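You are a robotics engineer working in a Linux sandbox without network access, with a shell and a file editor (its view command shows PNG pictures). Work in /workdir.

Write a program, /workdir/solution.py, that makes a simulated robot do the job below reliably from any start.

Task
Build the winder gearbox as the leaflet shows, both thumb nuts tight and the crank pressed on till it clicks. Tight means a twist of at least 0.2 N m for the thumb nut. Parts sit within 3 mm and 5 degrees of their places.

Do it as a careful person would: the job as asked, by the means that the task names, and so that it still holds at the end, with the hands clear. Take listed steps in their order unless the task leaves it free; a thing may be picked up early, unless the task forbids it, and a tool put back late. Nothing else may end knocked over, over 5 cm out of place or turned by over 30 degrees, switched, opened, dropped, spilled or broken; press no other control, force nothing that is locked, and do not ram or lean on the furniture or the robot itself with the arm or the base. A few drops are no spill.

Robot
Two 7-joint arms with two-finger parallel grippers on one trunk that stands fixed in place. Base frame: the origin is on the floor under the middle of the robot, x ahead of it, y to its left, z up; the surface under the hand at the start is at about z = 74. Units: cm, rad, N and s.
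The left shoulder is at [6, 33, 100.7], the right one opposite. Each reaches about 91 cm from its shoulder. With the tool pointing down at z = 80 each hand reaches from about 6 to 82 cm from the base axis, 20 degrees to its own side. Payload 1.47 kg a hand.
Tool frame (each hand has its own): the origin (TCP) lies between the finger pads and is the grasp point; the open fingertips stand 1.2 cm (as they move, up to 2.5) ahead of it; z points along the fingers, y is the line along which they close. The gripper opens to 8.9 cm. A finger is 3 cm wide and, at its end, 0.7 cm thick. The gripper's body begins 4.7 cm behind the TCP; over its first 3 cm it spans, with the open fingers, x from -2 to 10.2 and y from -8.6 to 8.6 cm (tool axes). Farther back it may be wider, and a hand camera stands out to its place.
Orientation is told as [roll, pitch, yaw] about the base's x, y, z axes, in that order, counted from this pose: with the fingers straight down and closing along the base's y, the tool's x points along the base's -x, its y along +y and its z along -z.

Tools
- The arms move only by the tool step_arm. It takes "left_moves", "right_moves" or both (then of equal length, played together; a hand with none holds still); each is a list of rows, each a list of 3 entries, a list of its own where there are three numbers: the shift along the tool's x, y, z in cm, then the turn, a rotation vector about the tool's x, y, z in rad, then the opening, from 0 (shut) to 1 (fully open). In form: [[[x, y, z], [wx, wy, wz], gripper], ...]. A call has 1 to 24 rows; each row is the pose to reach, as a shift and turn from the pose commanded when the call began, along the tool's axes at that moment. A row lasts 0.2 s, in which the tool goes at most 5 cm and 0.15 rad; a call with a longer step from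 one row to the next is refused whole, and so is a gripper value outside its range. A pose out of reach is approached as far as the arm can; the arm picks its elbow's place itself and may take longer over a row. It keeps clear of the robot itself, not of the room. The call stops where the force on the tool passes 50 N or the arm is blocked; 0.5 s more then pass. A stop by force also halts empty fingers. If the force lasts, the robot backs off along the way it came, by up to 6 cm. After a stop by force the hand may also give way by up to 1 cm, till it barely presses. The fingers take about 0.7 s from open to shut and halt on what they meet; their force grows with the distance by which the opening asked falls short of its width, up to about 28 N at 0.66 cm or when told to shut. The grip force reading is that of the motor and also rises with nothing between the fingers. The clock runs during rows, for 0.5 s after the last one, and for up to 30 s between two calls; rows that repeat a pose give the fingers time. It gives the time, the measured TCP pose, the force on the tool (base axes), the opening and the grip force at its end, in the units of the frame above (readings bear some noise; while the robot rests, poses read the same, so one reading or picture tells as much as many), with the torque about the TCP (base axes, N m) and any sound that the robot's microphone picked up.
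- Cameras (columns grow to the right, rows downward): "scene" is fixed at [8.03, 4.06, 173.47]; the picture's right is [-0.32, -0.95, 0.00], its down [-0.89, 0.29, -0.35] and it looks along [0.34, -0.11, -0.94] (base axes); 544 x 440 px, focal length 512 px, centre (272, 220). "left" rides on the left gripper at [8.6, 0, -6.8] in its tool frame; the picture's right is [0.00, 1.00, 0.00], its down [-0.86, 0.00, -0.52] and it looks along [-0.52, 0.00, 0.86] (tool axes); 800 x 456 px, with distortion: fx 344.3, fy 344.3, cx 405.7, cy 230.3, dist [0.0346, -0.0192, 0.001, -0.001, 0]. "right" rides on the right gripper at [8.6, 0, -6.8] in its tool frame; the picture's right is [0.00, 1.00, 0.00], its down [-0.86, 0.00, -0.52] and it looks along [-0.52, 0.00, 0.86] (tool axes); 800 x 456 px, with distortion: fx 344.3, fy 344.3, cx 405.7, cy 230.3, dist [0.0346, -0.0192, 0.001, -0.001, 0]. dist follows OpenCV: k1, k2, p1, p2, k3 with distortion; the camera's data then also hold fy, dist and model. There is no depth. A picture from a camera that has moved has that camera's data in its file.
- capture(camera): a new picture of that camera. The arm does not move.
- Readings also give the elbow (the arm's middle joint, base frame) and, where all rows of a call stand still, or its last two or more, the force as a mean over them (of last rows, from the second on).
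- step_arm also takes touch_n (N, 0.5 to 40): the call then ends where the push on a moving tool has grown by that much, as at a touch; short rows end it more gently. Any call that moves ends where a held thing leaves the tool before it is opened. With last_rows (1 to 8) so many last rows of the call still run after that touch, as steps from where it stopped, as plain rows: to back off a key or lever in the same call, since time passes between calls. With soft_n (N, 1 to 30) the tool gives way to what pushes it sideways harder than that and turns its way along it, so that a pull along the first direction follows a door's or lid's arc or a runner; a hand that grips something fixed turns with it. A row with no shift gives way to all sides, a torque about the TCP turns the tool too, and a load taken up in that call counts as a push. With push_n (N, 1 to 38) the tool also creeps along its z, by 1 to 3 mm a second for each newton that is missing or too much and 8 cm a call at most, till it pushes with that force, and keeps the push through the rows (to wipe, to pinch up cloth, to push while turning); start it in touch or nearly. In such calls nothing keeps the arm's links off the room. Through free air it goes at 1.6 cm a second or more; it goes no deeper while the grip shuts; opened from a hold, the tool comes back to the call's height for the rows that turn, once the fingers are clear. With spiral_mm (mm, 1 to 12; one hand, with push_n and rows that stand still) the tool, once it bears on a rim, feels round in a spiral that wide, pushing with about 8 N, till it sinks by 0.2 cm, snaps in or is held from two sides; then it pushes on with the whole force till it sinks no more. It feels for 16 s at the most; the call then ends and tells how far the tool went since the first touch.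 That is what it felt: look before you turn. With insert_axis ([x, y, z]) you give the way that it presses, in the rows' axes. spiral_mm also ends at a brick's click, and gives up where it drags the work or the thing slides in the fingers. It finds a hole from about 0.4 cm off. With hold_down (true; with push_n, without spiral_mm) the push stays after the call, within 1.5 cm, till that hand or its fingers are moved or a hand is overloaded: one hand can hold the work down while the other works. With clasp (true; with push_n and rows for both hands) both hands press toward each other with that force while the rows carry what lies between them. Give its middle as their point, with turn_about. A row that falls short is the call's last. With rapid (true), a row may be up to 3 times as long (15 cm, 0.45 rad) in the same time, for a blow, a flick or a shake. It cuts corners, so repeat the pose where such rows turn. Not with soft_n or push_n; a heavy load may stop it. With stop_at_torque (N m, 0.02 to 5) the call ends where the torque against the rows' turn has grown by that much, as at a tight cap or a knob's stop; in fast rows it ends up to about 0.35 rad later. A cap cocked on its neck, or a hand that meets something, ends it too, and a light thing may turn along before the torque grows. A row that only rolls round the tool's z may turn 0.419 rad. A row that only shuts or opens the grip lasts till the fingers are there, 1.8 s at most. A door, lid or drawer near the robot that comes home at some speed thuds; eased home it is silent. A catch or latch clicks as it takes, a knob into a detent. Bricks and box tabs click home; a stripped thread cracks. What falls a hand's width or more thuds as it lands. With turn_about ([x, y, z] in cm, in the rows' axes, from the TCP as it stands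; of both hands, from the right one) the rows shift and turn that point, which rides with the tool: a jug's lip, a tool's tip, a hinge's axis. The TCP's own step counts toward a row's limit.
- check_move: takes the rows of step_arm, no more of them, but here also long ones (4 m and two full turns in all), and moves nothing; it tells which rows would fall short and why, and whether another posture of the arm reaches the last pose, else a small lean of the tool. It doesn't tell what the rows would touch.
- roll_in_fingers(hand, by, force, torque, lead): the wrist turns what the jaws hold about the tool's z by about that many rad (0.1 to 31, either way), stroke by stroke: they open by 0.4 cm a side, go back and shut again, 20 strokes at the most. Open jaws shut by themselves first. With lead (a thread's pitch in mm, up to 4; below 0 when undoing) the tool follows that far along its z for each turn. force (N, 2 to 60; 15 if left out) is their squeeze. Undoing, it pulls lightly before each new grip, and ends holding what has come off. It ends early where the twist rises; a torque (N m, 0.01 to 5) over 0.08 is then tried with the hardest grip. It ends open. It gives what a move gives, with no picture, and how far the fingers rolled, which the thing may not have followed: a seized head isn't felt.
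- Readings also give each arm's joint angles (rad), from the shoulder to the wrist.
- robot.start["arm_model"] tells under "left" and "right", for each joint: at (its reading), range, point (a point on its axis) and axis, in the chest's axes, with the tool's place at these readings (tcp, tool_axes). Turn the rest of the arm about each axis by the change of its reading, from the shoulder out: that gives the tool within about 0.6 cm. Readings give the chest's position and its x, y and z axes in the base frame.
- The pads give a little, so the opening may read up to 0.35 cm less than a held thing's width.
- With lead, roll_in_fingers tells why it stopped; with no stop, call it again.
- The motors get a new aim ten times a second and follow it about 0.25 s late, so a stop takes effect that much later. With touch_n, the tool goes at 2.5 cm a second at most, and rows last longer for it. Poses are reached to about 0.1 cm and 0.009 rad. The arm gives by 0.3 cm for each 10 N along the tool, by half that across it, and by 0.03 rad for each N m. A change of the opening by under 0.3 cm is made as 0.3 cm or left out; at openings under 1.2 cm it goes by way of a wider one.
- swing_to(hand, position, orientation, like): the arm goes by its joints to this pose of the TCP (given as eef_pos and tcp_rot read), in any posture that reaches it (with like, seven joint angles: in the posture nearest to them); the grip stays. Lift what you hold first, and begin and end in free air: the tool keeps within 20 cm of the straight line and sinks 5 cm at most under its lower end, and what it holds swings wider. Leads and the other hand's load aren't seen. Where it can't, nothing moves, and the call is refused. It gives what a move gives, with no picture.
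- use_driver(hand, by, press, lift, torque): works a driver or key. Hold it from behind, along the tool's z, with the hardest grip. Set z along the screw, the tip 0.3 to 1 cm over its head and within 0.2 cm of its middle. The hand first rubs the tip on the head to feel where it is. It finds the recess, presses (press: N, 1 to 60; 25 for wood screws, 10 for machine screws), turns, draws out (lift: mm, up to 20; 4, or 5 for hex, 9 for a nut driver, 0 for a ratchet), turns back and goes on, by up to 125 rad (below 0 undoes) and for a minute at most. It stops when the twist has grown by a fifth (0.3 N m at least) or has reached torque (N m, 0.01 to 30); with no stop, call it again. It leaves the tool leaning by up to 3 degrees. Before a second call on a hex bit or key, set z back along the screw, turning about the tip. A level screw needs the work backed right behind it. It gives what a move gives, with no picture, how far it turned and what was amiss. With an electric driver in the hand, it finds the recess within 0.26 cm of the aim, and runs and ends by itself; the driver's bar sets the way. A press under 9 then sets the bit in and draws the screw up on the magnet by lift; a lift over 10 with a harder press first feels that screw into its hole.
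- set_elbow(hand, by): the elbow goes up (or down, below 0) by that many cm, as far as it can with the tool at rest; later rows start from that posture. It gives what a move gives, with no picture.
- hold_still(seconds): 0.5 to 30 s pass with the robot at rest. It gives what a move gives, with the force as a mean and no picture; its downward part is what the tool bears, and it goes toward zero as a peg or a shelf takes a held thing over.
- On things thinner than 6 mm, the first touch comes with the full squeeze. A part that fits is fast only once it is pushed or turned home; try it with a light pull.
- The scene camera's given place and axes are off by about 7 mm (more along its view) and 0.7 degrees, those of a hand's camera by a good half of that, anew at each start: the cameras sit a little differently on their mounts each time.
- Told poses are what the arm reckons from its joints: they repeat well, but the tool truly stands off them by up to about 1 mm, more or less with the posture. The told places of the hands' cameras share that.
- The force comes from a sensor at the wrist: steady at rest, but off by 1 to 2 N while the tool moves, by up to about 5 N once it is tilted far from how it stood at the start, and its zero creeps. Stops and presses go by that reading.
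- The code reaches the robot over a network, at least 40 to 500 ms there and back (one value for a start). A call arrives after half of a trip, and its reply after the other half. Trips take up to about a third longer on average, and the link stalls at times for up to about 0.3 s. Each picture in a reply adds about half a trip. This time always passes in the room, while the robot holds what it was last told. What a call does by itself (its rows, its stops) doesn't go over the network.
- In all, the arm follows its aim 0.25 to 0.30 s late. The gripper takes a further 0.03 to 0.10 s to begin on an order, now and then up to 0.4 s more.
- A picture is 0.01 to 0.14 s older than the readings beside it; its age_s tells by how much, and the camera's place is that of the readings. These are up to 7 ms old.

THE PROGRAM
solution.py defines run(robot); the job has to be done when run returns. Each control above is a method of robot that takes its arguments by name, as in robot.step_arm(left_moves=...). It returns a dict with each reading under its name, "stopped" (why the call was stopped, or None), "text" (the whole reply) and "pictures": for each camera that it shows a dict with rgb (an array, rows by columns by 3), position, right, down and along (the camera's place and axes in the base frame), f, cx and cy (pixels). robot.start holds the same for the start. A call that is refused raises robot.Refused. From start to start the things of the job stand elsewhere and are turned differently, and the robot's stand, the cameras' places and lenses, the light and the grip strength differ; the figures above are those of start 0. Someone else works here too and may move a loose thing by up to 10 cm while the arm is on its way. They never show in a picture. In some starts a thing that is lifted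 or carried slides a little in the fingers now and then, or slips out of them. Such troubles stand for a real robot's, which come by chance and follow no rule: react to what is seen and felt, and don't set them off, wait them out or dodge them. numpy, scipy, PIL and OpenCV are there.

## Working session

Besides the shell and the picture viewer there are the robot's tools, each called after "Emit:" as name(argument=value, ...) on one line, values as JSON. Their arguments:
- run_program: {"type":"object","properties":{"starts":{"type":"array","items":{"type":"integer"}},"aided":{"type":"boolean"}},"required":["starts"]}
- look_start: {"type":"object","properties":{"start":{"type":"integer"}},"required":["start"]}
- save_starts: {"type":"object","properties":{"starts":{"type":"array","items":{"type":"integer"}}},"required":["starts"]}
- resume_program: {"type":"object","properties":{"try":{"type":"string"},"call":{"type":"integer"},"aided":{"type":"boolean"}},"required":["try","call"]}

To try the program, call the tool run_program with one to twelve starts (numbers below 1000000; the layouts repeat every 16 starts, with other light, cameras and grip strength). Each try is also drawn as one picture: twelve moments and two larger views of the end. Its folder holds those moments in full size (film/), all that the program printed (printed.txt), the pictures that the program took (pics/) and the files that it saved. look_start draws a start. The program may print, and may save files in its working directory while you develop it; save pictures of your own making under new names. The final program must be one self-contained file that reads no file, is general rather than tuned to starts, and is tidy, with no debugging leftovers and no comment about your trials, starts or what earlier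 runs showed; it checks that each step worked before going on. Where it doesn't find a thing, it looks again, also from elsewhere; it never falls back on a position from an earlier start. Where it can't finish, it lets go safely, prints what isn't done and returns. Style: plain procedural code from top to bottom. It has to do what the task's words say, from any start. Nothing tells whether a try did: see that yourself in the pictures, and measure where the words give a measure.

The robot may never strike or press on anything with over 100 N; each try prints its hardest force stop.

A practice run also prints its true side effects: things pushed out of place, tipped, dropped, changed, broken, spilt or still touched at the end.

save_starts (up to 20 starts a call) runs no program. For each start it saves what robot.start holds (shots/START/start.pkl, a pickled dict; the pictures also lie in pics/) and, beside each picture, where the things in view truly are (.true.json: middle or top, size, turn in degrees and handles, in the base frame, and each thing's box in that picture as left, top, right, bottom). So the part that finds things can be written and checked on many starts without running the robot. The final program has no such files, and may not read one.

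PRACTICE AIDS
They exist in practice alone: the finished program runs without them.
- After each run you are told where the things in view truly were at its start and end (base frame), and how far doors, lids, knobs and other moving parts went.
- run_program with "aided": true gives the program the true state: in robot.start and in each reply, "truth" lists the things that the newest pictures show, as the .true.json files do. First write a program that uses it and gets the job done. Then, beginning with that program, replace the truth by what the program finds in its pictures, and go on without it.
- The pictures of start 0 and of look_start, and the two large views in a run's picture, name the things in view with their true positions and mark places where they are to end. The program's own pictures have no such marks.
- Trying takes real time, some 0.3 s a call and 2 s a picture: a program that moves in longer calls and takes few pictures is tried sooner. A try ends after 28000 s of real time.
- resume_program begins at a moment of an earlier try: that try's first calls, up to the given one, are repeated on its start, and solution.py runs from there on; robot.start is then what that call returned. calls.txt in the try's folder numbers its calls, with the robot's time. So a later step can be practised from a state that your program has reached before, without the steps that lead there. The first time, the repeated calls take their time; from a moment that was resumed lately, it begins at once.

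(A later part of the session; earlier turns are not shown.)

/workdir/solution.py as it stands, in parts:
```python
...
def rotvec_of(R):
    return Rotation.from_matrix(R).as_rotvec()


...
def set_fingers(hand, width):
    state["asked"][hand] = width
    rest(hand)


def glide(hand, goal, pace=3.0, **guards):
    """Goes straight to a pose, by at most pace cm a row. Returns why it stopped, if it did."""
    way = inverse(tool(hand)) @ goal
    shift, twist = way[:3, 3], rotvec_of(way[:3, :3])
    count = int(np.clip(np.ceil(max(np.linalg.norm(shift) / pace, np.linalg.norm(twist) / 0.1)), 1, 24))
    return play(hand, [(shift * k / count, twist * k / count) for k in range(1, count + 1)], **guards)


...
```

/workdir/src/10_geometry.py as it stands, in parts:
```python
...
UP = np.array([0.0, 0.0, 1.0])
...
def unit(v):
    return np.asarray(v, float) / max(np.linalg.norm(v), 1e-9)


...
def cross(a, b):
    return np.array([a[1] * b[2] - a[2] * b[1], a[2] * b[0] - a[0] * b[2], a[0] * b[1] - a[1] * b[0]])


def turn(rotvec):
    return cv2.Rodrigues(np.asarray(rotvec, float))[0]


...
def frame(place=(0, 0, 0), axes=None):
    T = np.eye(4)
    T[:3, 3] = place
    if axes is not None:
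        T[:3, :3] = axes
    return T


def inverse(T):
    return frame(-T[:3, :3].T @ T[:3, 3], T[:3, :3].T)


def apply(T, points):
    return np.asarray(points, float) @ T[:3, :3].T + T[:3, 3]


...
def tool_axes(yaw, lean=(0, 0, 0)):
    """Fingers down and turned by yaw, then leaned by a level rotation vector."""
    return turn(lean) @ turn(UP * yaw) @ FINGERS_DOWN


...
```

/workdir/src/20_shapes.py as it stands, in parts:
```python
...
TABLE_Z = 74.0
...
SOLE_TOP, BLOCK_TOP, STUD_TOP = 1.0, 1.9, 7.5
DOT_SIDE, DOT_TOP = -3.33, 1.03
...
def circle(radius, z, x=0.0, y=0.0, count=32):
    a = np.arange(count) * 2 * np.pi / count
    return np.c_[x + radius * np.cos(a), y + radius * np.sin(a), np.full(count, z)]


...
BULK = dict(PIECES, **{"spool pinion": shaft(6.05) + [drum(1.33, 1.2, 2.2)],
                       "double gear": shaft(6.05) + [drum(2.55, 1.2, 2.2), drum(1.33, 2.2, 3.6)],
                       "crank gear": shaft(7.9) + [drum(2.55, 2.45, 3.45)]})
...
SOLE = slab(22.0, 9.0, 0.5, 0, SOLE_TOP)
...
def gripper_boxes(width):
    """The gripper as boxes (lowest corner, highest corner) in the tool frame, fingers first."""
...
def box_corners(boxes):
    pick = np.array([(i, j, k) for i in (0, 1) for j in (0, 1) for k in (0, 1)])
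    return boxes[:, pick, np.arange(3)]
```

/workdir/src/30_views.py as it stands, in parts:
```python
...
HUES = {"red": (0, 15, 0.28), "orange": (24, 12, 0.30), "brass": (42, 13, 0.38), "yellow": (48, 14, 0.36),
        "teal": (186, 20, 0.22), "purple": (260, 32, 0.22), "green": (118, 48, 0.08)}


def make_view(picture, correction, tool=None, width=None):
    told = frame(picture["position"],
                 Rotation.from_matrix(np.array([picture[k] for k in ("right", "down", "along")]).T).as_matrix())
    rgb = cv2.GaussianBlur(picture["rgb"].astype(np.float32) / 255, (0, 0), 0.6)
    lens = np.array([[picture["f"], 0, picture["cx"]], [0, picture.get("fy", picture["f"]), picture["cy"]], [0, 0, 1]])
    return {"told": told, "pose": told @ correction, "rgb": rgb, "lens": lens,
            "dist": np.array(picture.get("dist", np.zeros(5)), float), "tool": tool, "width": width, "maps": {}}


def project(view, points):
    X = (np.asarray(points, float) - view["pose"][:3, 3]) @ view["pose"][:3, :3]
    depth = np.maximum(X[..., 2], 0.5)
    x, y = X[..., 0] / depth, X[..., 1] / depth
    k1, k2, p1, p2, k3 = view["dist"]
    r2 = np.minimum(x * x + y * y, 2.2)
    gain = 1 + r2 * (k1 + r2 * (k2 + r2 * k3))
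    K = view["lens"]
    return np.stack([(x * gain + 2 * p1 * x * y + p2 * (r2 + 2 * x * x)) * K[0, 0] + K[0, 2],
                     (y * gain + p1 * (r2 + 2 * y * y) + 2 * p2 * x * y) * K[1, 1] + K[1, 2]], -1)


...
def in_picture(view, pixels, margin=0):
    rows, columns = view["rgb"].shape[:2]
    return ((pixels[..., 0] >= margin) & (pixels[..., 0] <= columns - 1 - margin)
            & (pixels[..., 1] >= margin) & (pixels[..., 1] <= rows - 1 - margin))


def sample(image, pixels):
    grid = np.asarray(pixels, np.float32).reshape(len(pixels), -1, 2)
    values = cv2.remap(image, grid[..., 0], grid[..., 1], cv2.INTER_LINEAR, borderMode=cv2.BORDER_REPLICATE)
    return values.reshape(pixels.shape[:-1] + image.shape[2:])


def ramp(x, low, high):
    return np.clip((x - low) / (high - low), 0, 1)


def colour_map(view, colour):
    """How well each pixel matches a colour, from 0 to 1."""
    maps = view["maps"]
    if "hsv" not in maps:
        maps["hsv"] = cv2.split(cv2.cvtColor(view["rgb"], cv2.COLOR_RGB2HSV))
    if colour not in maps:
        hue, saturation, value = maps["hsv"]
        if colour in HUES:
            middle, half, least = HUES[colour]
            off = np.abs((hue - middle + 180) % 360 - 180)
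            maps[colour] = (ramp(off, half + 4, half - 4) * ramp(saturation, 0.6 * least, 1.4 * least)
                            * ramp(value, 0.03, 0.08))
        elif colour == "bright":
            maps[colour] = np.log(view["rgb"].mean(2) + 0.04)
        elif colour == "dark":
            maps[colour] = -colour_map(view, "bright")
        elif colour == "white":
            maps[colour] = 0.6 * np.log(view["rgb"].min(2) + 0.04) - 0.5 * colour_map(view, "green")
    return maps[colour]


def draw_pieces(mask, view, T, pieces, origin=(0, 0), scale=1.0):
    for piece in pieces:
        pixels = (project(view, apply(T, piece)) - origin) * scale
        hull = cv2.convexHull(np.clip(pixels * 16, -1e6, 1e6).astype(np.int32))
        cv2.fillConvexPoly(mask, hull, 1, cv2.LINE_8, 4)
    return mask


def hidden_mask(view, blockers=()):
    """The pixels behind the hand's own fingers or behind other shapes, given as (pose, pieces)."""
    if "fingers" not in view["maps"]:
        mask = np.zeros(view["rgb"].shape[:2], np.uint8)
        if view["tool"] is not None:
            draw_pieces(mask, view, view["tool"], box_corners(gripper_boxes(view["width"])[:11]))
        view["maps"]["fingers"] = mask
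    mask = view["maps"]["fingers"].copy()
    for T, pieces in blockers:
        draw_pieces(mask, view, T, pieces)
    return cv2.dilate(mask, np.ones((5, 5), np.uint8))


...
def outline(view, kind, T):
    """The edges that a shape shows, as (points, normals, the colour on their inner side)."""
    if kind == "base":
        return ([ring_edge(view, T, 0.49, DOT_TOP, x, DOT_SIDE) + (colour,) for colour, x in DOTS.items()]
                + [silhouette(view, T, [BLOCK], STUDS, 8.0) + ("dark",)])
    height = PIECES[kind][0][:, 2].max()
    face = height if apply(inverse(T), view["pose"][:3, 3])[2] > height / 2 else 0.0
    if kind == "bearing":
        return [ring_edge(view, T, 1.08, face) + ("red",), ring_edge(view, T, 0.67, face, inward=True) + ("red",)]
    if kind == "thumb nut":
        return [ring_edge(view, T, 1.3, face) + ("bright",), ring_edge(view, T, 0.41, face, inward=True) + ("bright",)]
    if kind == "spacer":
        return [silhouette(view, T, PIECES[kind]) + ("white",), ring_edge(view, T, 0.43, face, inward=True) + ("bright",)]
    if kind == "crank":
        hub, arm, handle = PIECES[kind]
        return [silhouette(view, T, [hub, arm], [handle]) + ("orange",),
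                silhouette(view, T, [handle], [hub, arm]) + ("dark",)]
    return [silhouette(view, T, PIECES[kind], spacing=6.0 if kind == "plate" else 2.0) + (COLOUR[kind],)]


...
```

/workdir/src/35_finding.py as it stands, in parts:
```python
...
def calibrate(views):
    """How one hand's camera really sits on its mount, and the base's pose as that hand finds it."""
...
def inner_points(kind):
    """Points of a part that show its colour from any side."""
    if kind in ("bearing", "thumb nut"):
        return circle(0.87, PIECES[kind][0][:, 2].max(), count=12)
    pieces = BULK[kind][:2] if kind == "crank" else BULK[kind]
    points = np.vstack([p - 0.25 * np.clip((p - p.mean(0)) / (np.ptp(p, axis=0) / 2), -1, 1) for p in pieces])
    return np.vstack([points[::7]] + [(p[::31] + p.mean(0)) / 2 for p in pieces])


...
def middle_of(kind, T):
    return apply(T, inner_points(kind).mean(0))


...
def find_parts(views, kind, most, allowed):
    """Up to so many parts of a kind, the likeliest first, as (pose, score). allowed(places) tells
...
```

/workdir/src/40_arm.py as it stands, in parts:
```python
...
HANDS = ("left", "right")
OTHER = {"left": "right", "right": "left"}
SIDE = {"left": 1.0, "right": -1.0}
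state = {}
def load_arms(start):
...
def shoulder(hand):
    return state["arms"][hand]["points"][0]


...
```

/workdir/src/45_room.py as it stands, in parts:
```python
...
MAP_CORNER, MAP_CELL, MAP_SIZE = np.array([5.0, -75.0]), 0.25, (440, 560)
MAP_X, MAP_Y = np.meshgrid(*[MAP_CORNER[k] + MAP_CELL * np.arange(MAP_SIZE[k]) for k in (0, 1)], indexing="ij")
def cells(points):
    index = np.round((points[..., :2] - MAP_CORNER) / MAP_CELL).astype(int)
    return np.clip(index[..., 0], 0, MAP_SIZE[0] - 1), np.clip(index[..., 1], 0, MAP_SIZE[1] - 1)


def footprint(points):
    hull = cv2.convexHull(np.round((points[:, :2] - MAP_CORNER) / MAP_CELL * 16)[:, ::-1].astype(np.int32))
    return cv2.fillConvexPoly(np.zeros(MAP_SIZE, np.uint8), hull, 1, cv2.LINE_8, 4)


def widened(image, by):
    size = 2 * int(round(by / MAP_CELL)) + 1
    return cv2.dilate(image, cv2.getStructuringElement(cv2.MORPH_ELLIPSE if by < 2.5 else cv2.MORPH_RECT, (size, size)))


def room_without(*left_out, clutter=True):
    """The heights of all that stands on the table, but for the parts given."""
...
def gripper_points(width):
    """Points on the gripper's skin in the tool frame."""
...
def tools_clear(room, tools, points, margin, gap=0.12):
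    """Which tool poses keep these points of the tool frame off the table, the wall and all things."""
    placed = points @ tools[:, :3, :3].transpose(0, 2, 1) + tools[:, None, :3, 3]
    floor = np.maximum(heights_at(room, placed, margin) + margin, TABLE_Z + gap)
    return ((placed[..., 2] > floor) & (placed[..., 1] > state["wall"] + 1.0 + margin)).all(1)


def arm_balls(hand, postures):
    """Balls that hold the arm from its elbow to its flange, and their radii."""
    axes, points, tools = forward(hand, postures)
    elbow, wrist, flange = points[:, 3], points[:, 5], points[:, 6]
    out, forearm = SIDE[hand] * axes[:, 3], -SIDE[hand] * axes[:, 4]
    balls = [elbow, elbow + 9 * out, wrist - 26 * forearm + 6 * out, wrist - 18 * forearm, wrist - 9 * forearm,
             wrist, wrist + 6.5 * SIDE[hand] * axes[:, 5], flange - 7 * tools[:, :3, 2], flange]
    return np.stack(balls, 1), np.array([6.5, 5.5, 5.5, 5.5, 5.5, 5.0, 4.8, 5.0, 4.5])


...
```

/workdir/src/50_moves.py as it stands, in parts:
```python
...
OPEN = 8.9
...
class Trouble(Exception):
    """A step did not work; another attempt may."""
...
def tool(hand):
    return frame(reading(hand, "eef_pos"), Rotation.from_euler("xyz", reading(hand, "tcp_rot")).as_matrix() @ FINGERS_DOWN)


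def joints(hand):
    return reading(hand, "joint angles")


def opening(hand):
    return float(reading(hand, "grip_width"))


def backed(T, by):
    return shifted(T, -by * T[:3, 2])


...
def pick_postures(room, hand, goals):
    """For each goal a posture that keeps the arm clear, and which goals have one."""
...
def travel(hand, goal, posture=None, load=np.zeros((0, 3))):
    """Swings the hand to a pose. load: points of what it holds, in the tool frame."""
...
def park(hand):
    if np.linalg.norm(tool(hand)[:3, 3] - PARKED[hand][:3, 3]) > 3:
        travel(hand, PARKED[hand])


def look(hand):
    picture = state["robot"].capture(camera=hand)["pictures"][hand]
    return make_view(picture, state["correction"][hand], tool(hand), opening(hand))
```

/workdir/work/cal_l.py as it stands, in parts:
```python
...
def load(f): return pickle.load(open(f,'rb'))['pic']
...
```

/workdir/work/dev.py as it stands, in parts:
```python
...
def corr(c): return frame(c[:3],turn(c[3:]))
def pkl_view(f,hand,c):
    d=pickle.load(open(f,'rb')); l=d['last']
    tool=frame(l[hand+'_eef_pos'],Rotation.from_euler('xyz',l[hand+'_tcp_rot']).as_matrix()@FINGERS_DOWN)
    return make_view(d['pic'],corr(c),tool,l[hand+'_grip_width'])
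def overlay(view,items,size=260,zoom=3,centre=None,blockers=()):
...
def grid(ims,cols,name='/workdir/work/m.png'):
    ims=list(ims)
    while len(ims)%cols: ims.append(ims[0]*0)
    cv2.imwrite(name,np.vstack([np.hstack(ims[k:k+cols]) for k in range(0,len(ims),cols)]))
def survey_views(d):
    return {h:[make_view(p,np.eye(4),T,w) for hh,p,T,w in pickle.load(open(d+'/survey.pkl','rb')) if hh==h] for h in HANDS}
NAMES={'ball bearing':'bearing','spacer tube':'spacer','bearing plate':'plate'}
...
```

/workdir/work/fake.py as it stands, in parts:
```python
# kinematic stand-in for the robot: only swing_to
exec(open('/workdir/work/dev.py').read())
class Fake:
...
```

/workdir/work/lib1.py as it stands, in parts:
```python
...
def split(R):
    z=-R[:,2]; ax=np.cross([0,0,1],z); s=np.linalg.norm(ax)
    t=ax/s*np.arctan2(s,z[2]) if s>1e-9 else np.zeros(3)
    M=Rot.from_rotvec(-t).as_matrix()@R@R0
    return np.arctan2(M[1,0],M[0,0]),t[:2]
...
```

```bash
cd /workdir && python3 - <<'E'
s=open('src/30_views.py').read()
s=s.replace(''', "purple": (260, 32, 0.22), "green": (118, 48, 0.08)}''',''', "purple": (260, 32, 0.22)}''')
s=s.replace('''def make_view(picture, correction, tool=None, width=None):''','''def make_view(picture, correction, balance, tool, width):''')
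s=s.replace('''(0, 0), 0.6)
''','''(0, 0), 0.6) * np.float32(balance)
''')
s=s.replace('''        elif colour == "bright":''','''        elif colour == "green":
            r, g, b = cv2.split(view["rgb"] + 0.02)
            maps[colour] = ramp(np.log(g / np.maximum(r, b)), 0.04, 0.14)
        elif colour == "bright":''')
s=s.replace('''        mask = np.zeros(view["rgb"].shape[:2], np.uint8)
        if view["tool"] is not None:
            draw_pieces(mask, view, view["tool"], box_corners(gripper_boxes(view["width"])[:11]))
        view["maps"]["fingers"] = mask
''','''        view["maps"]["fingers"] = draw_pieces(np.zeros(view["rgb"].shape[:2], np.uint8), view, view["tool"],
                                              box_corners(gripper_boxes(view["width"])[:11]))
''')
s=s.replace('''def project(view''','''def white_balance(views):
    """The gains that make the brightest things in the views, paper for the most part, a light grey."""
    colours = np.vstack([view["rgb"][::4, ::4].reshape(-1, 3) for view in views])
    lightness = colours.min(1)
    return [0.76, 0.75, 0.735] / np.median(colours[lightness >= np.percentile(lightness, 93)], 0)


def project(view''',1)
open('src/30_views.py','w').write(s)
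s=open('src/50_moves.py').read()
s=s.replace('state["correction"][hand], tool(hand)','state["correction"][hand], state["balance"][hand], tool(hand)')
open('src/50_moves.py','w').write(s)
s=open('src/45_room.py').read()
s=s.replace('''    balls = [elbow, elbow + 9 * out, wrist - 26 * forearm + 6 * out, wrist - 18 * forearm, wrist - 9 * forearm,
             wrist, wrist + 6.5 * SIDE[hand] * axes[:, 5], flange - 7 * tools[:, :3, 2], flange]
    return np.stack(balls, 1), np.array([6.5, 5.5, 5.5, 5.5, 5.5, 5.0, 4.8, 5.0, 4.5])''','''    balls = [elbow, elbow + 9 * out, wrist - 26 * forearm + 6 * out, wrist - 18 * forearm, wrist - 9 * forearm,
             wrist, wrist + 6.5 * SIDE[hand] * axes[:, 5], flange - 7 * tools[:, :3, 2], flange]
    return np.stack(balls, 1), np.array([6.5, 5.5, 5.5, 5.5, 5.5, 5.0, 4.8, 5.0, 4.5])''')
open('src/45_room.py','w').write(s)
s=open('work/dev.py').read()
s=s.replace("make_view(d['pic'],corr(c),tool,","make_view(d['pic'],corr(c),1,tool,").replace("make_view(p,np.eye(4),T,w)","make_view(p,np.eye(4),1,T,w)")
open('work/dev.py','w').write(s)
s=open('src/35_finding.py').read()
s=s.replace('''    pieces = BULK[kind][:2] if''','''    if kind == "spacer":
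        return np.vstack([circle(0.62, 4.0, count=8)] + [circle(0.35, z, count=3) for z in (0.5, 1.5, 2.5, 3.2)])
    pieces = BULK[kind][:2] if''')
open('src/35_finding.py','w').write(s)
E
cat > src/55_survey.py <<'E'
# ---------------------------------------------------------------------------------------------
# Looking over the table
# ---------------------------------------------------------------------------------------------

COUNTS = {"plate": 1, "double gear": 1, "crank gear": 1, "crank": 1, "spool pinion": 1,
          "bearing": 6, "thumb nut": 2, "spacer": 2}
LOOKOUTS = {"right": [(48, -33, np.pi / 2), (33, -12, -0.1), (35, -15, -np.pi / 2), (58, -15, -np.pi / 2)],
            "left": [(48, 30, -np.pi / 2), (33, 12, 0.1), (35, 8, np.pi / 2), (58, 8, np.pi / 2)]}


def tour(hand):
    """Pictures of the table from high up."""
    views = []
    park(OTHER[hand])
    for x, y, yaw in LOOKOUTS[hand]:
        travel(hand, frame((x, y, 104), tool_axes(yaw)))
        views.append(look(hand))
    return views


def look_around(hand, point, count, distance=13.0):
    """Pictures of a point from poses that are as unlike one another as the arm can manage."""
    outward = cross(unit((point - shoulder(hand)) * [1, 1, 0]), UP)
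    leans = [0 * UP] + [turn(UP * way) @ outward * size for size in (0.35, 0.65) for way in (0, 1.2, -1.2)]
    goals = np.array([backed(frame(point, tool_axes(yaw, lean)), distance + 8 * np.linalg.norm(lean))
                      for lean in leans for yaw in np.pi / 2 + np.arange(8) * np.pi / 4])
    room = room_without()
    goals = goals[tools_clear(room, goals, gripper_points(opening(hand)), 2.0, 10.0)]
    postures, found = pick_postures(room, hand, goals)
    goals, postures, chosen, views = goals[found], postures[found], [0], []
    if len(goals) == 0:
        return views
    while len(chosen) < min(count, len(goals)):
        likeness = np.einsum("nij,mij->nm", goals[:, :3, :3], goals[chosen, :3, :3]).max(1)
        chosen.append(np.argmin(likeness - 2.5 * goals[:, 2, 2] * (len(chosen) > 1) * -1 if len(chosen) > 1 else likeness + 4 * goals[:, 2, 2]))
    park(OTHER[hand])
    for k in sorted(chosen, key=lambda k: postures[k, 6] * np.sign(-joints(hand)[6])):
        travel(hand, goals[k], postures[k])
        views.append(look(hand))
    return views


def map_room(views):
    """Where the table is bare, where the wall runs, and where the leaflets lean back on their stands."""
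    ground = np.stack([MAP_X, MAP_Y, np.full(MAP_SIZE, TABLE_Z)], -1)
    bare, paper, looks = np.zeros(MAP_SIZE, bool), np.zeros(MAP_SIZE), np.zeros(MAP_SIZE)
    for view in views:
        pixels = project(view, ground)
        seen = (in_picture(view, pixels) & (sample(widened(hidden_mask(view), 2.0), pixels) == 0)
                & ((ground - view["pose"][:3, 3]) @ view["pose"][:3, 2] > 1))
        rgb = sample(view["rgb"], pixels)
        bare |= seen & (sample(cv2.blur(colour_map(view, "green"), (3, 3)), pixels) > 0.7)
        paper += seen & (rgb.min(2) > 0.42) & (rgb.min(2) > 0.84 * rgb.max(2))
        looks += seen
    count, labels, stats, _ = cv2.connectedComponentsWithStats(cv2.morphologyEx(bare.astype(np.uint8), cv2.MORPH_OPEN, np.ones((5, 5))))
    bare = labels == 1 + np.argmax(stats[1:, cv2.CC_STAT_AREA])
    rows, columns = bare.sum(1) > 80, bare.sum(0) > 40
    edge = np.percentile(MAP_Y[0, bare[rows].argmax(1)], 30)
    front = np.percentile(MAP_X[bare[:, columns].argmax(0), 0], 30)
    state["wall"], state["bare"] = edge - 1.5, bare
    state["table"] = (MAP_Y > edge) & (MAP_X > front)
    sheets = ((paper > 0.55 * looks) & ~bare & state["table"]).astype(np.uint8)
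    sheets = cv2.morphologyEx(cv2.morphologyEx(sheets, cv2.MORPH_CLOSE, np.ones((25, 25))), cv2.MORPH_OPEN, np.ones((21, 49)))
    behind = np.cumsum(np.maximum.accumulate(sheets, 0), 0) * MAP_CELL
    state["tall"] = np.where(behind > 0, TABLE_Z + np.minimum(1.0 + 1.6 * behind, 28), 0).astype(np.float32)


def free_place_test(near=None, but=None):
    """Tells for places whether a loose part not yet known may be there."""
    known = [middle_of(p["kind"], p["pose"]) for p in state["parts"] if p["pose"] is not None and p is not but]

    def allowed(places):
        spots = cells(places)
        local = np.abs(apply(inverse(state["base"]), places))
        free = state["table"][spots] & (state["tall"][spots] == 0) & ((local[:, 0] > 11.3) | (local[:, 1] > 4.8))
        for middle in known:
            free &= np.linalg.norm((places - middle)[:, :2], axis=1) > 2.0
        return free if near is None else free & (np.linalg.norm((places - near)[:, :2], axis=1) < 15)
    return allowed


def list_parts(views):
    """Gives a pose to each part that has none, if the views show one. Tells whether all have one now."""
    for kind in COUNTS:
        missing = [p for p in state["parts"] if p["kind"] == kind and p["pose"] is None]
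        if missing:
            for part, (T, score) in zip(missing, find_parts(views, kind, len(missing), free_place_test())):
                if score > 0.45:
                    part["pose"] = T
    return all(part["pose"] is not None for part in state["parts"])


def map_clutter():
    """All else that covers the table is taken to be low things, which the fingers should avoid."""
    other = (state["table"] & ~state["bare"]).astype(np.uint8)
    shapes = [apply(p["pose"], np.vstack(BULK[p["kind"]])) for p in state["parts"] if p["pose"] is not None]
    for points in shapes + [apply(state["base"], SOLE)]:
        other[widened(footprint(points), 1.0) > 0] = 0
    state["clutter"] = cv2.morphologyEx(other, cv2.MORPH_OPEN, np.ones((5, 5))) * np.float32(TABLE_Z + 2.1)


def survey():
    views = {hand: tour(hand) for hand in ("right", "left")}
    for hand in HANDS:
        state["balance"][hand] = white_balance(views[hand])
        for view in views[hand]:
            view["rgb"] *= np.float32(state["balance"][hand])
    map_room(views["left"] + views["right"])
    bases = [T for T in map(spot_base, views["left"] + views["right"]) if T is not None]
    for hand, x, y in [("left", 48, 5), ("right", 48, -15), ("right", 66, -15), ("right", 35, -15), ("left", 62, 15)]:
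        if not bases:
            bases = [T for T in map(spot_base, look_around(hand, np.array([x, y, TABLE_Z]), 2, 22)) if T is not None]
    if not bases:
        raise Trouble("the base is not to be seen")
    state["base"] = bases[0]
    for hand in HANDS:
        views[hand] += look_around(hand, apply(state["base"], [0, DOT_SIDE / 2, BLOCK_TOP]), 4)
        state["correction"][hand], state["base by"][hand], _ = calibrate(views[hand])
        for view in views[hand]:
            view.update(pose=view["told"] @ state["correction"][hand], maps={})
    state["base"] = state["base by"]["right"]
    map_room(views["left"] + views["right"])
    list_parts(views["left"] + views["right"])
    map_clutter()


def begin(robot):
    nothing = np.zeros(MAP_SIZE, np.float32)
    state.update({"robot": robot, "now": robot.start, "tall": nothing, "clutter": nothing, "base by": {},
                  "parts": [{"kind": kind, "pose": None, "placed": False} for kind in COUNTS for _ in range(COUNTS[kind])],
                  "asked": dict.fromkeys(HANDS, OPEN), "balance": dict.fromkeys(HANDS, 1.0),
                  "correction": dict.fromkeys(HANDS, np.eye(4))})
    load_arms(robot.start)
    balls, radii = arm_balls("right", joints("right"))
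    state["wall"] = min(-50.0, (balls[0, :, 1] - radii).min() - 0.5, tool("right")[1, 3] - 12)
E
cat > /tmp/t.py <<'E'
exec(open('/workdir/work/dev.py').read())
ims=[]
for n in (16,20,21,22,26,27):
    V=survey_views(f'runs/009_start{n}')
    for h in HANDS:
        b=white_balance(V[h])
        for v in V[h]: v['rgb']*=np.float32(b)
    t=time.time(); map_room(V['left']+V['right']); print(n,state['wall'],time.time()-t,b)
    im=np.dstack([state['table']*80,state['bare']*160,np.maximum(state['tall']-70,0)*8]).astype(np.uint8)
    ims.append(im[::-1,::-1])
grid(ims,3)
E
python3 /tmp/t.py
```

```text
16 -50.25 0.5590558052062988 [1.013 1.014 1.   ]
20 -60.5 0.4441046714782715 [0.857 0.87  0.865]
21 -50.75 0.5740487575531006 [0.961 0.951 0.959]
22 -49.25 0.5396406650543213 [1.102 1.129 1.223]
26 -48.75 0.45382046699523926 [1.063 1.066 1.073]
27 -50.25 0.46370959281921387 [0.944 0.937 0.921]
```

View /workdir/work/m.png

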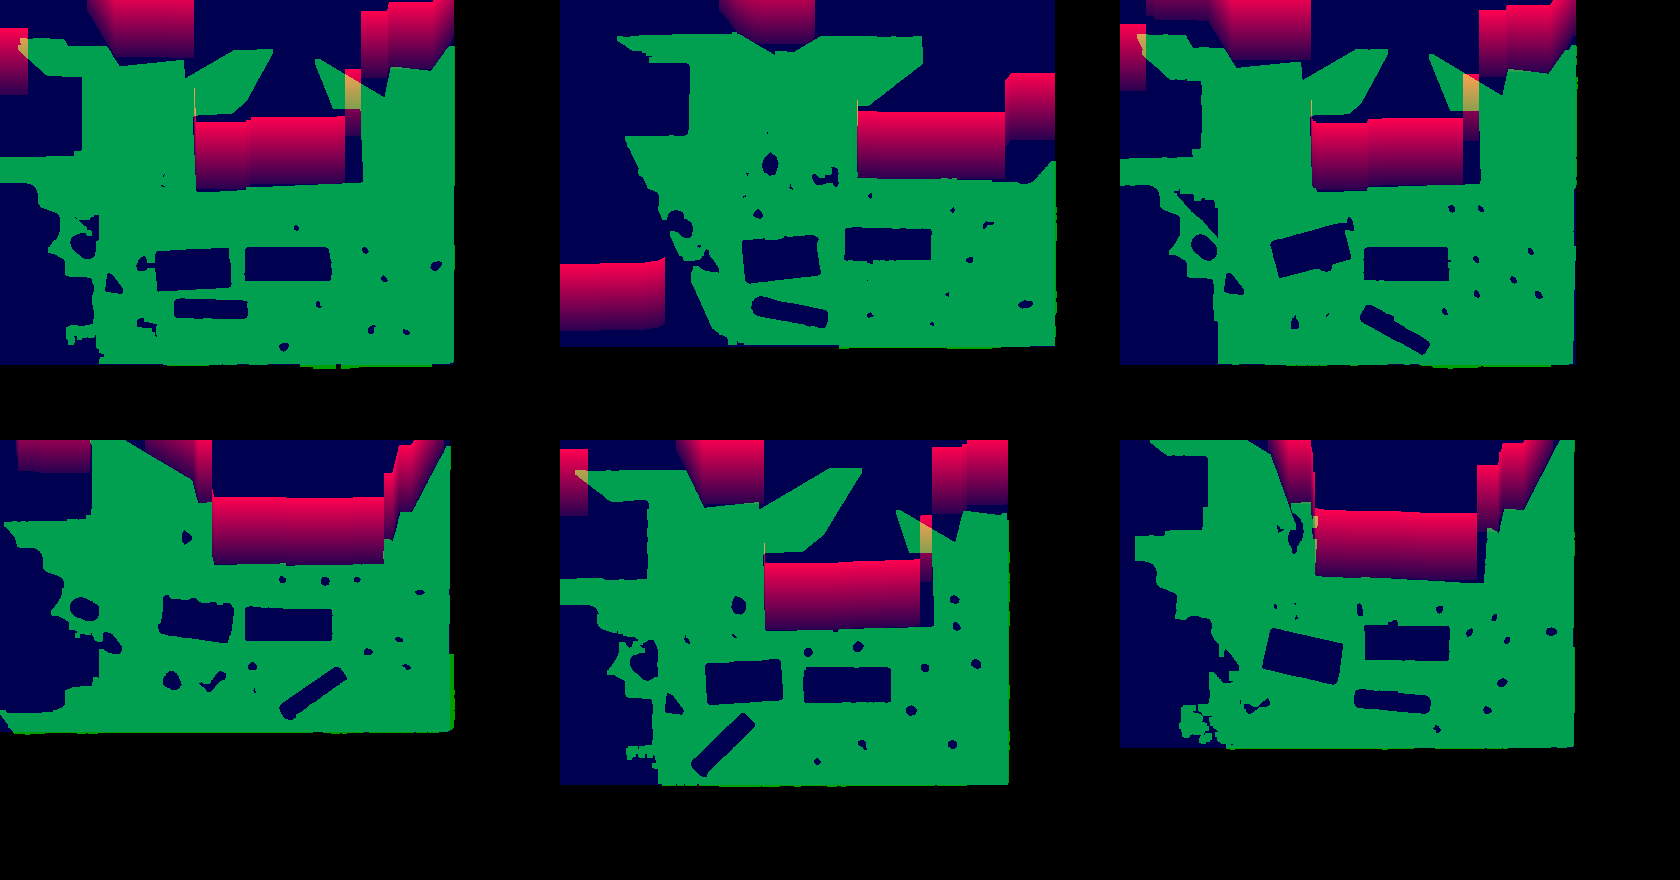

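```bash
cd /workdir && cat > /tmp/t.py <<'E'
exec(open('/workdir/work/dev.py').read())
ims=[]
ground = np.stack([MAP_X, MAP_Y, np.full(MAP_SIZE, TABLE_Z)], -1)
for n in (16,20,21,22,26,27):
    V=survey_views(f'runs/009_start{n}'); G=np.full(MAP_SIZE,-1.0)
    for h in HANDS:
        b=white_balance(V[h])
        for view in V[h]:
            view['rgb']*=np.float32(b); pixels=project(view,ground)
            seen = (in_picture(view, pixels) & (sample(widened(hidden_mask(view), 2.0), pixels) == 0) & ((ground - view["pose"][:3, 3]) @ view["pose"][:3, 2] > 1))
            r,g,bb=cv2.split(cv2.blur(view['rgb'],(3,3))+0.02); G=np.maximum(G,np.where(seen,sample(np.log(g/np.maximum(r,bb)),pixels),-1))
    lut=np.array([(0,0,0),(90,90,90),(255,0,0),(0,0,255),(0,200,255),(0,160,0)],np.uint8)
    ims.append(cv2.resize(lut[np.digitize(G,[-0.5,0.03,0.05,0.07,0.11])][::-1,::-1],None,fx=0.8,fy=0.8,interpolation=cv2.INTER_NEAREST))
grid(ims,3)
E
python3 /tmp/t.py
```

```text
(no output)
```

View /workdir/work/m.png

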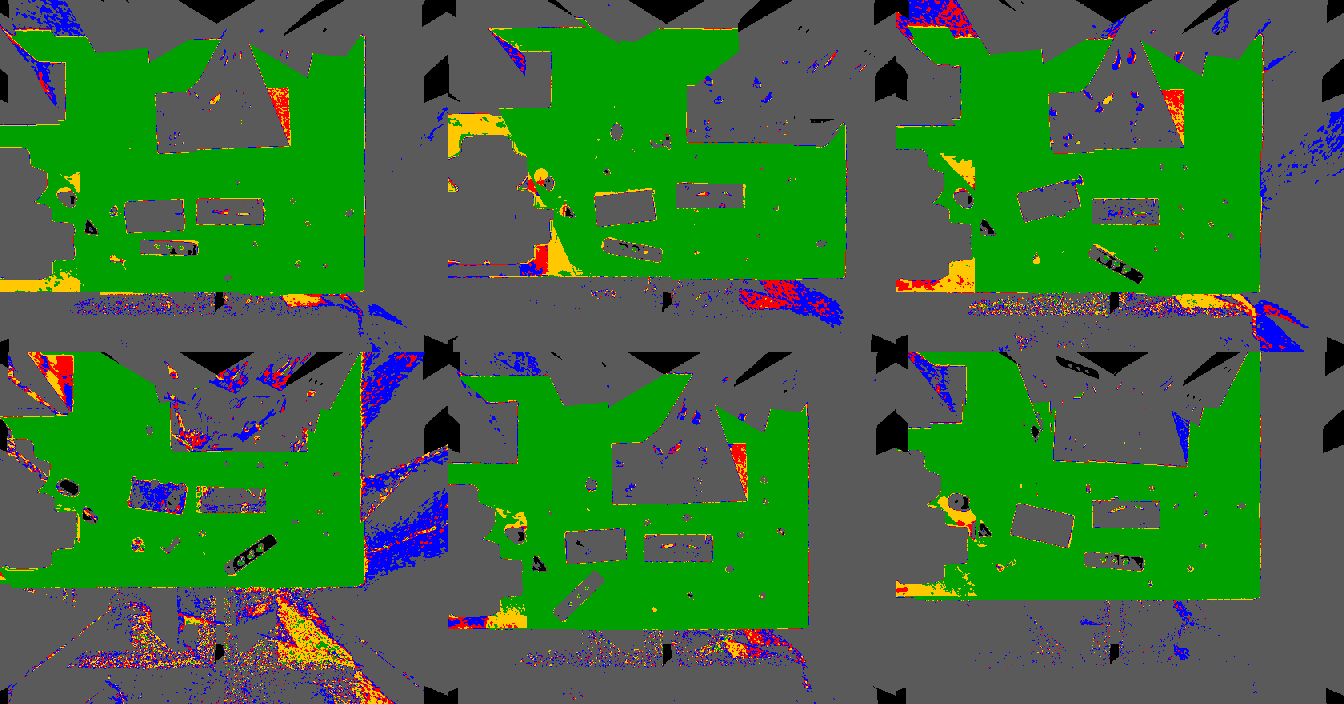

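```bash
cd /workdir && python3 - <<'E'
s=open('src/55_survey.py').read()
a=s.index('    sheets = ((paper'); b=s.index('    behind = ')
s=s[:a]+'''    covered = cv2.morphologyEx((state["table"] & ~bare).astype(np.uint8), cv2.MORPH_OPEN, np.ones((57, 57)))
    sheets = covered & (cv2.blur(covered * paper / np.maximum(looks, 1), (61, 61)) > 0.2 * cv2.blur(covered * 1.0, (61, 61)))
'''+s[b:]
s=s.replace('pixels) > 0.7)','pixels) > 0.6)').replace('"left": [(48, 30, -np.pi / 2), (33, 12, 0.1)','"left": [(42, 42, -np.pi / 2), (62, 30, -np.pi / 2), (33, 12, 0.1)').replace('(35, 8, np.pi / 2), (58, 8, np.pi / 2)]','(42, 8, np.pi / 2)]')
a=s.index('        likeness = np'); b=s.index('    park(OTHER[hand])\n    for k in sorted')
s=s[:a]+'''        likeness = np.einsum("nij,mij->nm", goals[:, :3, :3], goals[chosen, :3, :3]).max(1)
        chosen.append(np.argmin(likeness + 4 * goals[:, 2, 2] * (len(chosen) == 1)))
'''+s[b:]
open('src/55_survey.py','w').write(s)
E
cat > /tmp/t.py <<'E'
exec(open('/workdir/work/dev.py').read())
ims=[]
for n in (16,20,21,22,26,27):
    V=survey_views(f'runs/009_start{n}')
    for h in HANDS:
        b=white_balance(V[h])
        for v in V[h]: v['rgb']*=np.float32(b)
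    t=time.time(); map_room(V['left']+V['right']); print(n,state['wall'],time.time()-t,b)
    im=np.dstack([state['table']*80,state['bare']*160,(state['tall']>0)*100+np.maximum(state['tall']-74,0)*5]).astype(np.uint8)
    ims.append(cv2.resize(im[::-1,::-1],None,fx=0.6,fy=0.6))
grid(ims,3)
E
python3 /tmp/t.py
```

```text
16 -50.25 0.48404645919799805 [1.013 1.014 1.   ]
20 -60.75 0.46265292167663574 [0.857 0.87  0.865]
21 -50.75 0.46517372131347656 [0.961 0.951 0.959]
22 -49.25 0.4635329246520996 [1.102 1.129 1.223]
26 -49.0 0.452333927154541 [1.063 1.066 1.073]
27 -50.25 0.4554429054260254 [0.944 0.937 0.921]
```

View /workdir/work/m.png

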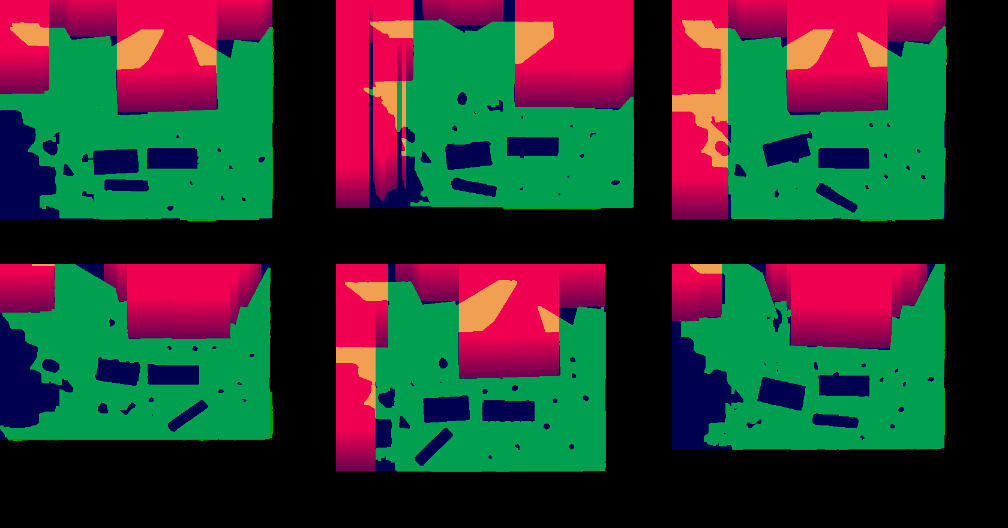

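```bash
cd /workdir && python3 - <<'E'
s=open('src/55_survey.py').read()
a=s.index('def map_room'); b=s.index('def free_place_test')
s=s[:a]+'''def map_room(views):
    """Where the table is bare and where the wall runs. Large things at the back are leaflets that lean back."""
    ground = np.stack([MAP_X, MAP_Y, np.full(MAP_SIZE, TABLE_Z)], -1)
    bare = np.zeros(MAP_SIZE, np.uint8)
    for view in views:
        pixels = project(view, ground)
        bare |= (in_picture(view, pixels) & ((ground - view["pose"][:3, 3]) @ view["pose"][:3, 2] > 1)
                 & (sample(widened(hidden_mask(view), 2.0), pixels) == 0)
                 & (sample(cv2.blur(colour_map(view, "green"), (3, 3)), pixels) > 0.6))
    _, labels, stats, _ = cv2.connectedComponentsWithStats(cv2.morphologyEx(bare, cv2.MORPH_OPEN, np.ones((5, 5))))
    bare = labels == 1 + np.argmax(stats[1:, cv2.CC_STAT_AREA])
    edge = np.percentile(MAP_Y[0, bare[bare.sum(1) > 80].argmax(1)], 30)
    front = np.percentile(MAP_X[bare[:, bare.sum(0) > 40].argmax(0), 0], 30)
    table = (MAP_Y > edge) & (MAP_X > front)
    sheets = cv2.morphologyEx((table & ~bare & (MAP_X > front + 33)).astype(np.uint8), cv2.MORPH_OPEN, np.ones((57, 57)))
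    behind = np.cumsum(np.maximum.accumulate(sheets, 0), 0) * MAP_CELL
    tall = np.where(behind > 0, TABLE_Z + np.minimum(1.0 + 1.6 * behind, 28), 0).astype(np.float32)
    state.update(wall=edge - 1.5, bare=bare, table=table, tall=tall)


'''+s[b:]
open('src/55_survey.py','w').write(s)
E
cat > work/wrap.py <<'E'
# ---- development wrapper: logs, pictures, checkpoints ----
import pickle, time as _time, traceback
np.set_printoptions(precision=3, suppress=True, linewidth=220)
LOG = open('log.txt', 'w'); CALLS = [0]; VIEWS = [0]
def note(*a):
    print(*a, file=LOG, flush=True)
class Spy:
    def __init__(s, robot): s.r = robot; s.Refused = robot.Refused; s.start = robot.start
    def __getattr__(s, name):
        def f(**kw):
            CALLS[0] += 1
            try: r = getattr(s.r, name)(**kw)
            except s.r.Refused as e:
                note('  #%d %s REFUSED %s' % (CALLS[0], name, e)); raise
            if name == 'capture':
                s.pic = r['pictures'][kw['camera']]; return r
            h = kw.get('hand') or ('left' if 'left_moves' in kw else 'right')
            g = {k: v for k, v in kw.items() if k not in ('left_moves', 'right_moves', 'hand', 'position', 'orientation', 'like')}
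            extra = ' | '.join(l for l in r['text'].split('\n') if l.strip() and not l.startswith(('left', 'right', 'chest', 'time', 'stopped')))
            if name == 'check_move': note('  check', r['text']); return r
            note('  #%d %.0fs %s %s' % (CALLS[0], r['time'], name[:4], h[0]), r[h + '_eef_pos'], r[h + '_tcp_rot'], 'F', r[h + '_wrist_force'], 'Mz', r[h + '_moment'][2], 'w', r[h + '_grip_width'], g or '', r['stopped'] or '', extra[:260])
            return r
        return f
_look = look
def look(hand):
    v = _look(hand); VIEWS[0] += 1; v['id'] = VIEWS[0]
    p = dict(state['robot'].pic); p['rgb'] = cv2.imencode('.png', p['rgb'])[1]
    pickle.dump((hand, p, state['correction'][hand], state['balance'][hand], v['tool'], v['width']), open('v%03d.pkl' % VIEWS[0], 'wb'))
    note('  view', VIEWS[0], hand)
    return v
_fit = fit_pose; FITS = []
def fit_pose(views, kind, T, doubt, *a, **k):
    r = _fit(views, kind, T, doubt, *a, **k)
    FITS.append(([v.get('id') for v in views], kind, T, r))
    return r
def checkpoint(name):
    pickle.dump(({k: v for k, v in state.items() if k not in ('robot', 'now')}, CALLS[0], VIEWS[0]), open('ck_%s.pkl' % name, 'wb'))
    note('CHECKPOINT', name, 'call', CALLS[0])
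def restore(robot, path):
    s, CALLS[0], VIEWS[0] = pickle.load(open(path, 'rb')); state.update(s); state.update(robot=robot, now=robot.start)
def tell_parts():
    for p in state['parts']:
        T = p['pose']
        note('   ', p['kind'], None if T is None else (apply(T, (np.vstack(BULK[p['kind']]).min(0) + np.vstack(BULK[p['kind']]).max(0)) / 2), round(np.degrees(np.arccos(min(1, T[2, 2]))))))
E
cat > work/e3.py <<'E'
def run(robot):
    robot=Spy(robot); begin(robot); survey(); checkpoint('survey'); tell_parts()
    for h in HANDS: note(h,state['correction'][h][:3,3],rotvec_of(state['correction'][h][:3,:3]),state['base by'][h][:3,3],rotvec_of(state['base by'][h][:3,:3]))
    note('wall',state['wall'])
    if state['base'][0,3]<50:
        park('right'); park('left')
        for gap in (6,3,2,1.5,1.0):
            c=np.array([40,0,92.]); zl=unit([0,-1,-1]); zr=unit([0,1,-1])
            A=frame(c-2.5*zl+0.8*zl,np.array([cross([1,0,0],zl),[1,0,0],zl]).T)
            B=frame(c-(2.5+0.5+gap)*zr,np.array([cross([1,0,0],zr),[1,0,0],zr]).T)
            if gap==6:
                set_fingers('left',2.7); set_fingers('right',2.5)
                travel('left',A); travel('right',backed(B,6))
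            glide('right',B,touch_n=3); note('want',B[:3,3]); look('right')
E
cat src/*.py work/wrap.py work/e3.py > solution.py
```

```text
(no output)
```

Emit:
run_program(starts=[0,22])

```text
start 0: the program ran to its end; ended at 98 s after 50 calls; force stops 0; side effects: none; picture: runs/010_start0/film.png
truly, at the start (base frame, cm): crank gear middle [67.8, 23.0, 77.9], turned 9.0 degrees; double gear middle [48.2, 28.7, 77.0], turned 162.0 degrees; spool pinion middle [47.5, 18.3, 77.3], turned -5.0 degrees; ball bearing middle [32.3, -27.7, 74.4], turned 153.0 degrees; ball bearing middle [38.7, -14.9, 74.4], turned 76.0 degrees; ball bearing middle [32.0, -36.5, 74.4], turned 152.0 degrees; ball bearing middle [45.0, -31.0, 74.4], turned 55.0 degrees; ball bearing middle [52.0, -26.3, 74.4], turned -136.0 degrees; ball bearing middle [57.5, -9.4, 74.4], turned -51.0 degrees; bearing plate middle [37.5, 11.9, 74.4], turned -92.0 degrees; spacer tube middle [37.5, -6.1, 76.0], turned 173.0 degrees; spacer tube middle [57.5, 12.7, 76.0], turned 134.0 degrees; thumb nut middle [28.1, -6.1, 74.6], turned -164.0 degrees; thumb nut middle [47.9, -43.2, 74.6], turned -137.0 degrees; crank middle [32.7, 27.9, 74.9], turned -94.0 degrees; gear holder middle [47.3, 16.4, 74.7], turned -87.0 degrees
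truly, at the end (base frame, cm): crank gear middle [67.8, 23.0, 77.9], turned 9.0 degrees; ball bearing middle [32.3, -27.7, 74.4], turned 153.0 degrees; ball bearing middle [38.7, -14.9, 74.4], turned 76.0 degrees; ball bearing middle [32.0, -36.5, 74.4], turned 152.0 degrees; ball bearing middle [45.0, -31.0, 74.4], turned 55.0 degrees; ball bearing middle [52.0, -26.3, 74.4], turned -136.0 degrees; ball bearing middle [57.5, -9.4, 74.4], turned -51.0 degrees; bearing plate middle [37.5, 11.9, 74.4], turned -92.0 degrees; spacer tube middle [37.5, -6.1, 76.0], turned 173.0 degrees; spacer tube middle [57.5, 12.7, 76.0], turned 134.0 degrees; thumb nut middle [28.1, -6.1, 74.6], turned -164.0 degrees; thumb nut middle [47.9, -43.2, 74.6], turned -137.0 degrees; crank middle [32.7, 27.9, 74.9], turned -94.0 degrees; gearbox base middle [48.5, -7.0, 77.8], turned -90.0 degrees; gear holder middle [47.3, 16.4, 74.7], turned -87.0 degrees; gearbox leaflet middle [77.1, -4.8, 87.3], turned -87.0 degrees
truly, parts that move: brown mailer right inner wall turns from 90 (shut) to 0 (open) degrees: 0 at the start, 0 to 0 on the way, 0 at the end

start 22: the program ran to its end; ended at 70 s after 36 calls; force stops 0; side effects: none; picture: runs/010_start22/film.png
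truly, at the start (base frame, cm): crank gear middle [66.5, 11.5, 78.2], turned -142.0 degrees; double gear middle [54.3, 21.6, 77.0], turned -13.0 degrees; spool pinion middle [88.9, 18.0, 77.0], turned -157.0 degrees; ball bearing middle [64.9, -34.5, 74.4], turned -46.0 degrees; ball bearing middle [58.1, -36.4, 74.4], turned 11.0 degrees; ball bearing middle [76.7, -39.7, 74.4], turned -104.0 degrees; ball bearing middle [58.1, 2.2, 74.4], turned -178.0 degrees; ball bearing middle [79.8, -5.3, 74.4], turned 157.0 degrees; ball bearing middle [79.8, -24.0, 74.4], turned 28.0 degrees; bearing plate middle [51.8, -13.1, 74.4], turned 125.0 degrees; spacer tube middle [52.3, 1.4, 76.0], turned -48.0 degrees; spacer tube middle [66.7, 30.9, 76.0], turned -179.0 degrees; thumb nut middle [61.8, -26.7, 74.6], turned -167.0 degrees; thumb nut middle [79.4, -15.9, 74.6], turned -9.0 degrees; crank middle [54.8, 12.1, 74.9], turned 147.0 degrees; gear holder middle [70.0, 16.3, 74.7], turned -98.0 degrees
truly, at the end (base frame, cm): crank gear middle [66.5, 11.5, 78.2], turned -142.0 degrees; double gear middle [54.3, 21.6, 77.0], turned -13.0 degrees; spool pinion middle [88.9, 18.0, 77.0], turned -157.0 degrees; ball bearing middle [64.9, -34.5, 74.4], turned -46.0 degrees; ball bearing middle [58.1, -36.4, 74.4], turned 11.0 degrees; ball bearing middle [76.7, -39.7, 74.4], turned -104.0 degrees; ball bearing middle [58.1, 2.2, 74.4], turned -178.0 degrees; ball bearing middle [79.8, -5.3, 74.4], turned 157.0 degrees; ball bearing middle [79.8, -24.0, 74.4], turned 28.0 degrees; bearing plate middle [51.8, -13.1, 74.4], turned 125.0 degrees; spacer tube middle [52.3, 1.4, 76.0], turned -48.0 degrees; spacer tube middle [66.7, 30.9, 76.0], turned -179.0 degrees;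 thumb nut middle [61.8, -26.7, 74.6], turned -167.0 degrees; thumb nut middle [79.4, -15.9, 74.6], turned -9.0 degrees; crank middle [54.8, 12.1, 74.9], turned 147.0 degrees; gearbox base middle [68.5, -7.0, 77.8], turned -90.0 degrees
truly, parts that move: brown mailer right front ear turns from 90 (shut) to 0 (open) degrees: -0 at the start, -0 to -0 on the way, -0 at the end; brown mailer right inner wall turns from 90 (shut) to 0 (open) degrees: 0 at the start, 0 to 0 on the way, 0 at the end
```

```bash
cd /workdir; for d in runs/010*; do echo $d; sed -n '/CHECKPOINT/,$p' $d/log.txt | cut -c1-260; done
```

```text
runs/010_start0
CHECKPOINT survey call 35
    plate (array([37.352, 11.985, 74.392]), 0)
    double gear (array([48.118, 28.714, 77.07 ]), 0)
    crank gear (array([67.703, 23.021, 78.024]), 0)
    crank (array([32.599, 27.84 , 74.879]), 91)
    spool pinion (array([47.443, 18.331, 77.349]), 0)
    bearing (array([ 38.626, -14.892,  74.307]), 0)
    bearing (array([57.477, -9.391, 74.323]), 0)
    bearing (array([ 32.14 , -27.664,  74.432]), 0)
    bearing (array([ 44.881, -30.937,  74.279]), 0)
    bearing (array([ 51.847, -26.319,  74.347]), 0)
    bearing (array([ 31.865, -36.526,  74.254]), 0)
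    thumb nut (array([ 47.714, -43.151,  74.565]), 0)
    thumb nut (array([28.022, -6.09 , 74.547]), 0)
    spacer (array([57.449, 12.737, 75.953]), 0)
    spacer (array([37.372, -6.062, 75.975]), 0)
left [ 0.113 -0.205  0.641] [-0.011 -0.005  0.001] [48.499 -7.025 73.953] [ 0.007 -0.011 -1.571]
right [-0.34   0.116  0.367] [-0.003 -0.002  0.004] [48.404 -6.992 73.989] [ 0.004 -0.003 -1.572]
wall -49.75
  #36 79s swin r [32.99, -32.99, 103.99] [-0.004, -0.004, 1.571] F [0.4, 0.0, -0.3] Mz 0.01 w 8.87   
  #37 80s step l [33.01, 39.99, 104.0] [0.0, -0.002, -1.569] F [-0.1, -0.5, -0.3] Mz 0.0 w 2.75   
  #38 82s step r [33.01, -32.98, 103.98] [-0.002, -0.004, 1.573] F [0.1, 0.1, -0.1] Mz 0.0 w 2.56   
  #39 84s swin l [39.98, 1.22, 93.19] [0.002, -0.787, -1.574] F [0.0, -0.1, -0.1] Mz 0.0 w 2.75   
  #40 89s swin r [40.0, -10.64, 102.59] [-0.003, 0.784, -1.574] F [0.6, -1.4, -0.5] Mz 0.09 w 2.56   
  #41 92s step r [39.98, -6.34, 98.32] [-0.003, 0.782, -1.574] F [0.9, -1.4, -0.3] Mz 0.11 w 2.56 {'touch_n': 3}  
want [40.    -6.364 98.364]
  view 17 right
  #43 94s step r [40.0, -4.23, 96.36] [0.011, 0.789, -1.562] F [0.7, -1.7, -0.3] Mz 0.09 w 2.56 {'touch_n': 3}  
want [40.    -4.243 96.243]
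  view 18 right
  #45 95s step r [39.94, -3.55, 95.45] [-0.007, 0.784, -1.575] F [0.5, -1.6, -0.1] Mz 0.07 w 2.56 {'touch_n': 3}  
want [40.    -3.536 95.536]
  view 19 right
  #47 96s step r [40.07, -3.17, 95.2] [-0.003, 0.791, -1.572] F [0.6, -1.4, -0.7] Mz 0.07 w 2.56 {'touch_n': 3}  
want [40.    -3.182 95.182]
  view 20 right
  #49 98s step r [39.99, -2.8, 94.9] [0.005, 0.78, -1.567] F [0.5, -1.3, -0.3] Mz 0.08 w 2.56 {'touch_n': 3}  
want [40.    -2.828 94.828]
  view 21 right
runs/010_start22
CHECKPOINT survey call 36
    plate (array([ 51.705, -13.22 ,  74.475]), 0)
    double gear (array([54.136, 21.807, 76.936]), 0)
    crank gear (array([66.455, 11.668, 78.194]), 0)
    crank (array([54.634, 12.053, 74.988]), 83)
    spool pinion (array([89.213, 18.783, 76.958]), 0)
    bearing (array([57.96 ,  2.113, 74.412]), 0)
    bearing (array([79.712, -5.345, 74.369]), 0)
    bearing (array([ 58.009, -36.506,  74.577]), 0)
    bearing (array([ 79.945, -24.092,  74.376]), 0)
    bearing (array([ 76.456, -39.718,  74.484]), 0)
    bearing None
    thumb nut (array([ 61.743, -26.73 ,  74.634]), 0)
    thumb nut (array([ 79.263, -15.959,  74.607]), 0)
    spacer (array([66.565, 30.897, 75.995]), 0)
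    spacer (array([52.254,  1.31 , 76.066]), 0)
left [0.086 0.623 0.175] [ 0.001  0.001 -0.013] [68.514 -6.967 74.13 ] [-0.006 -0.006 -1.555]
right [ 0.512  0.068 -0.308] [-0.009  0.004 -0.004] [68.431 -7.082 74.045] [ 0.005 -0.008 -1.571]
wall -50.5
```

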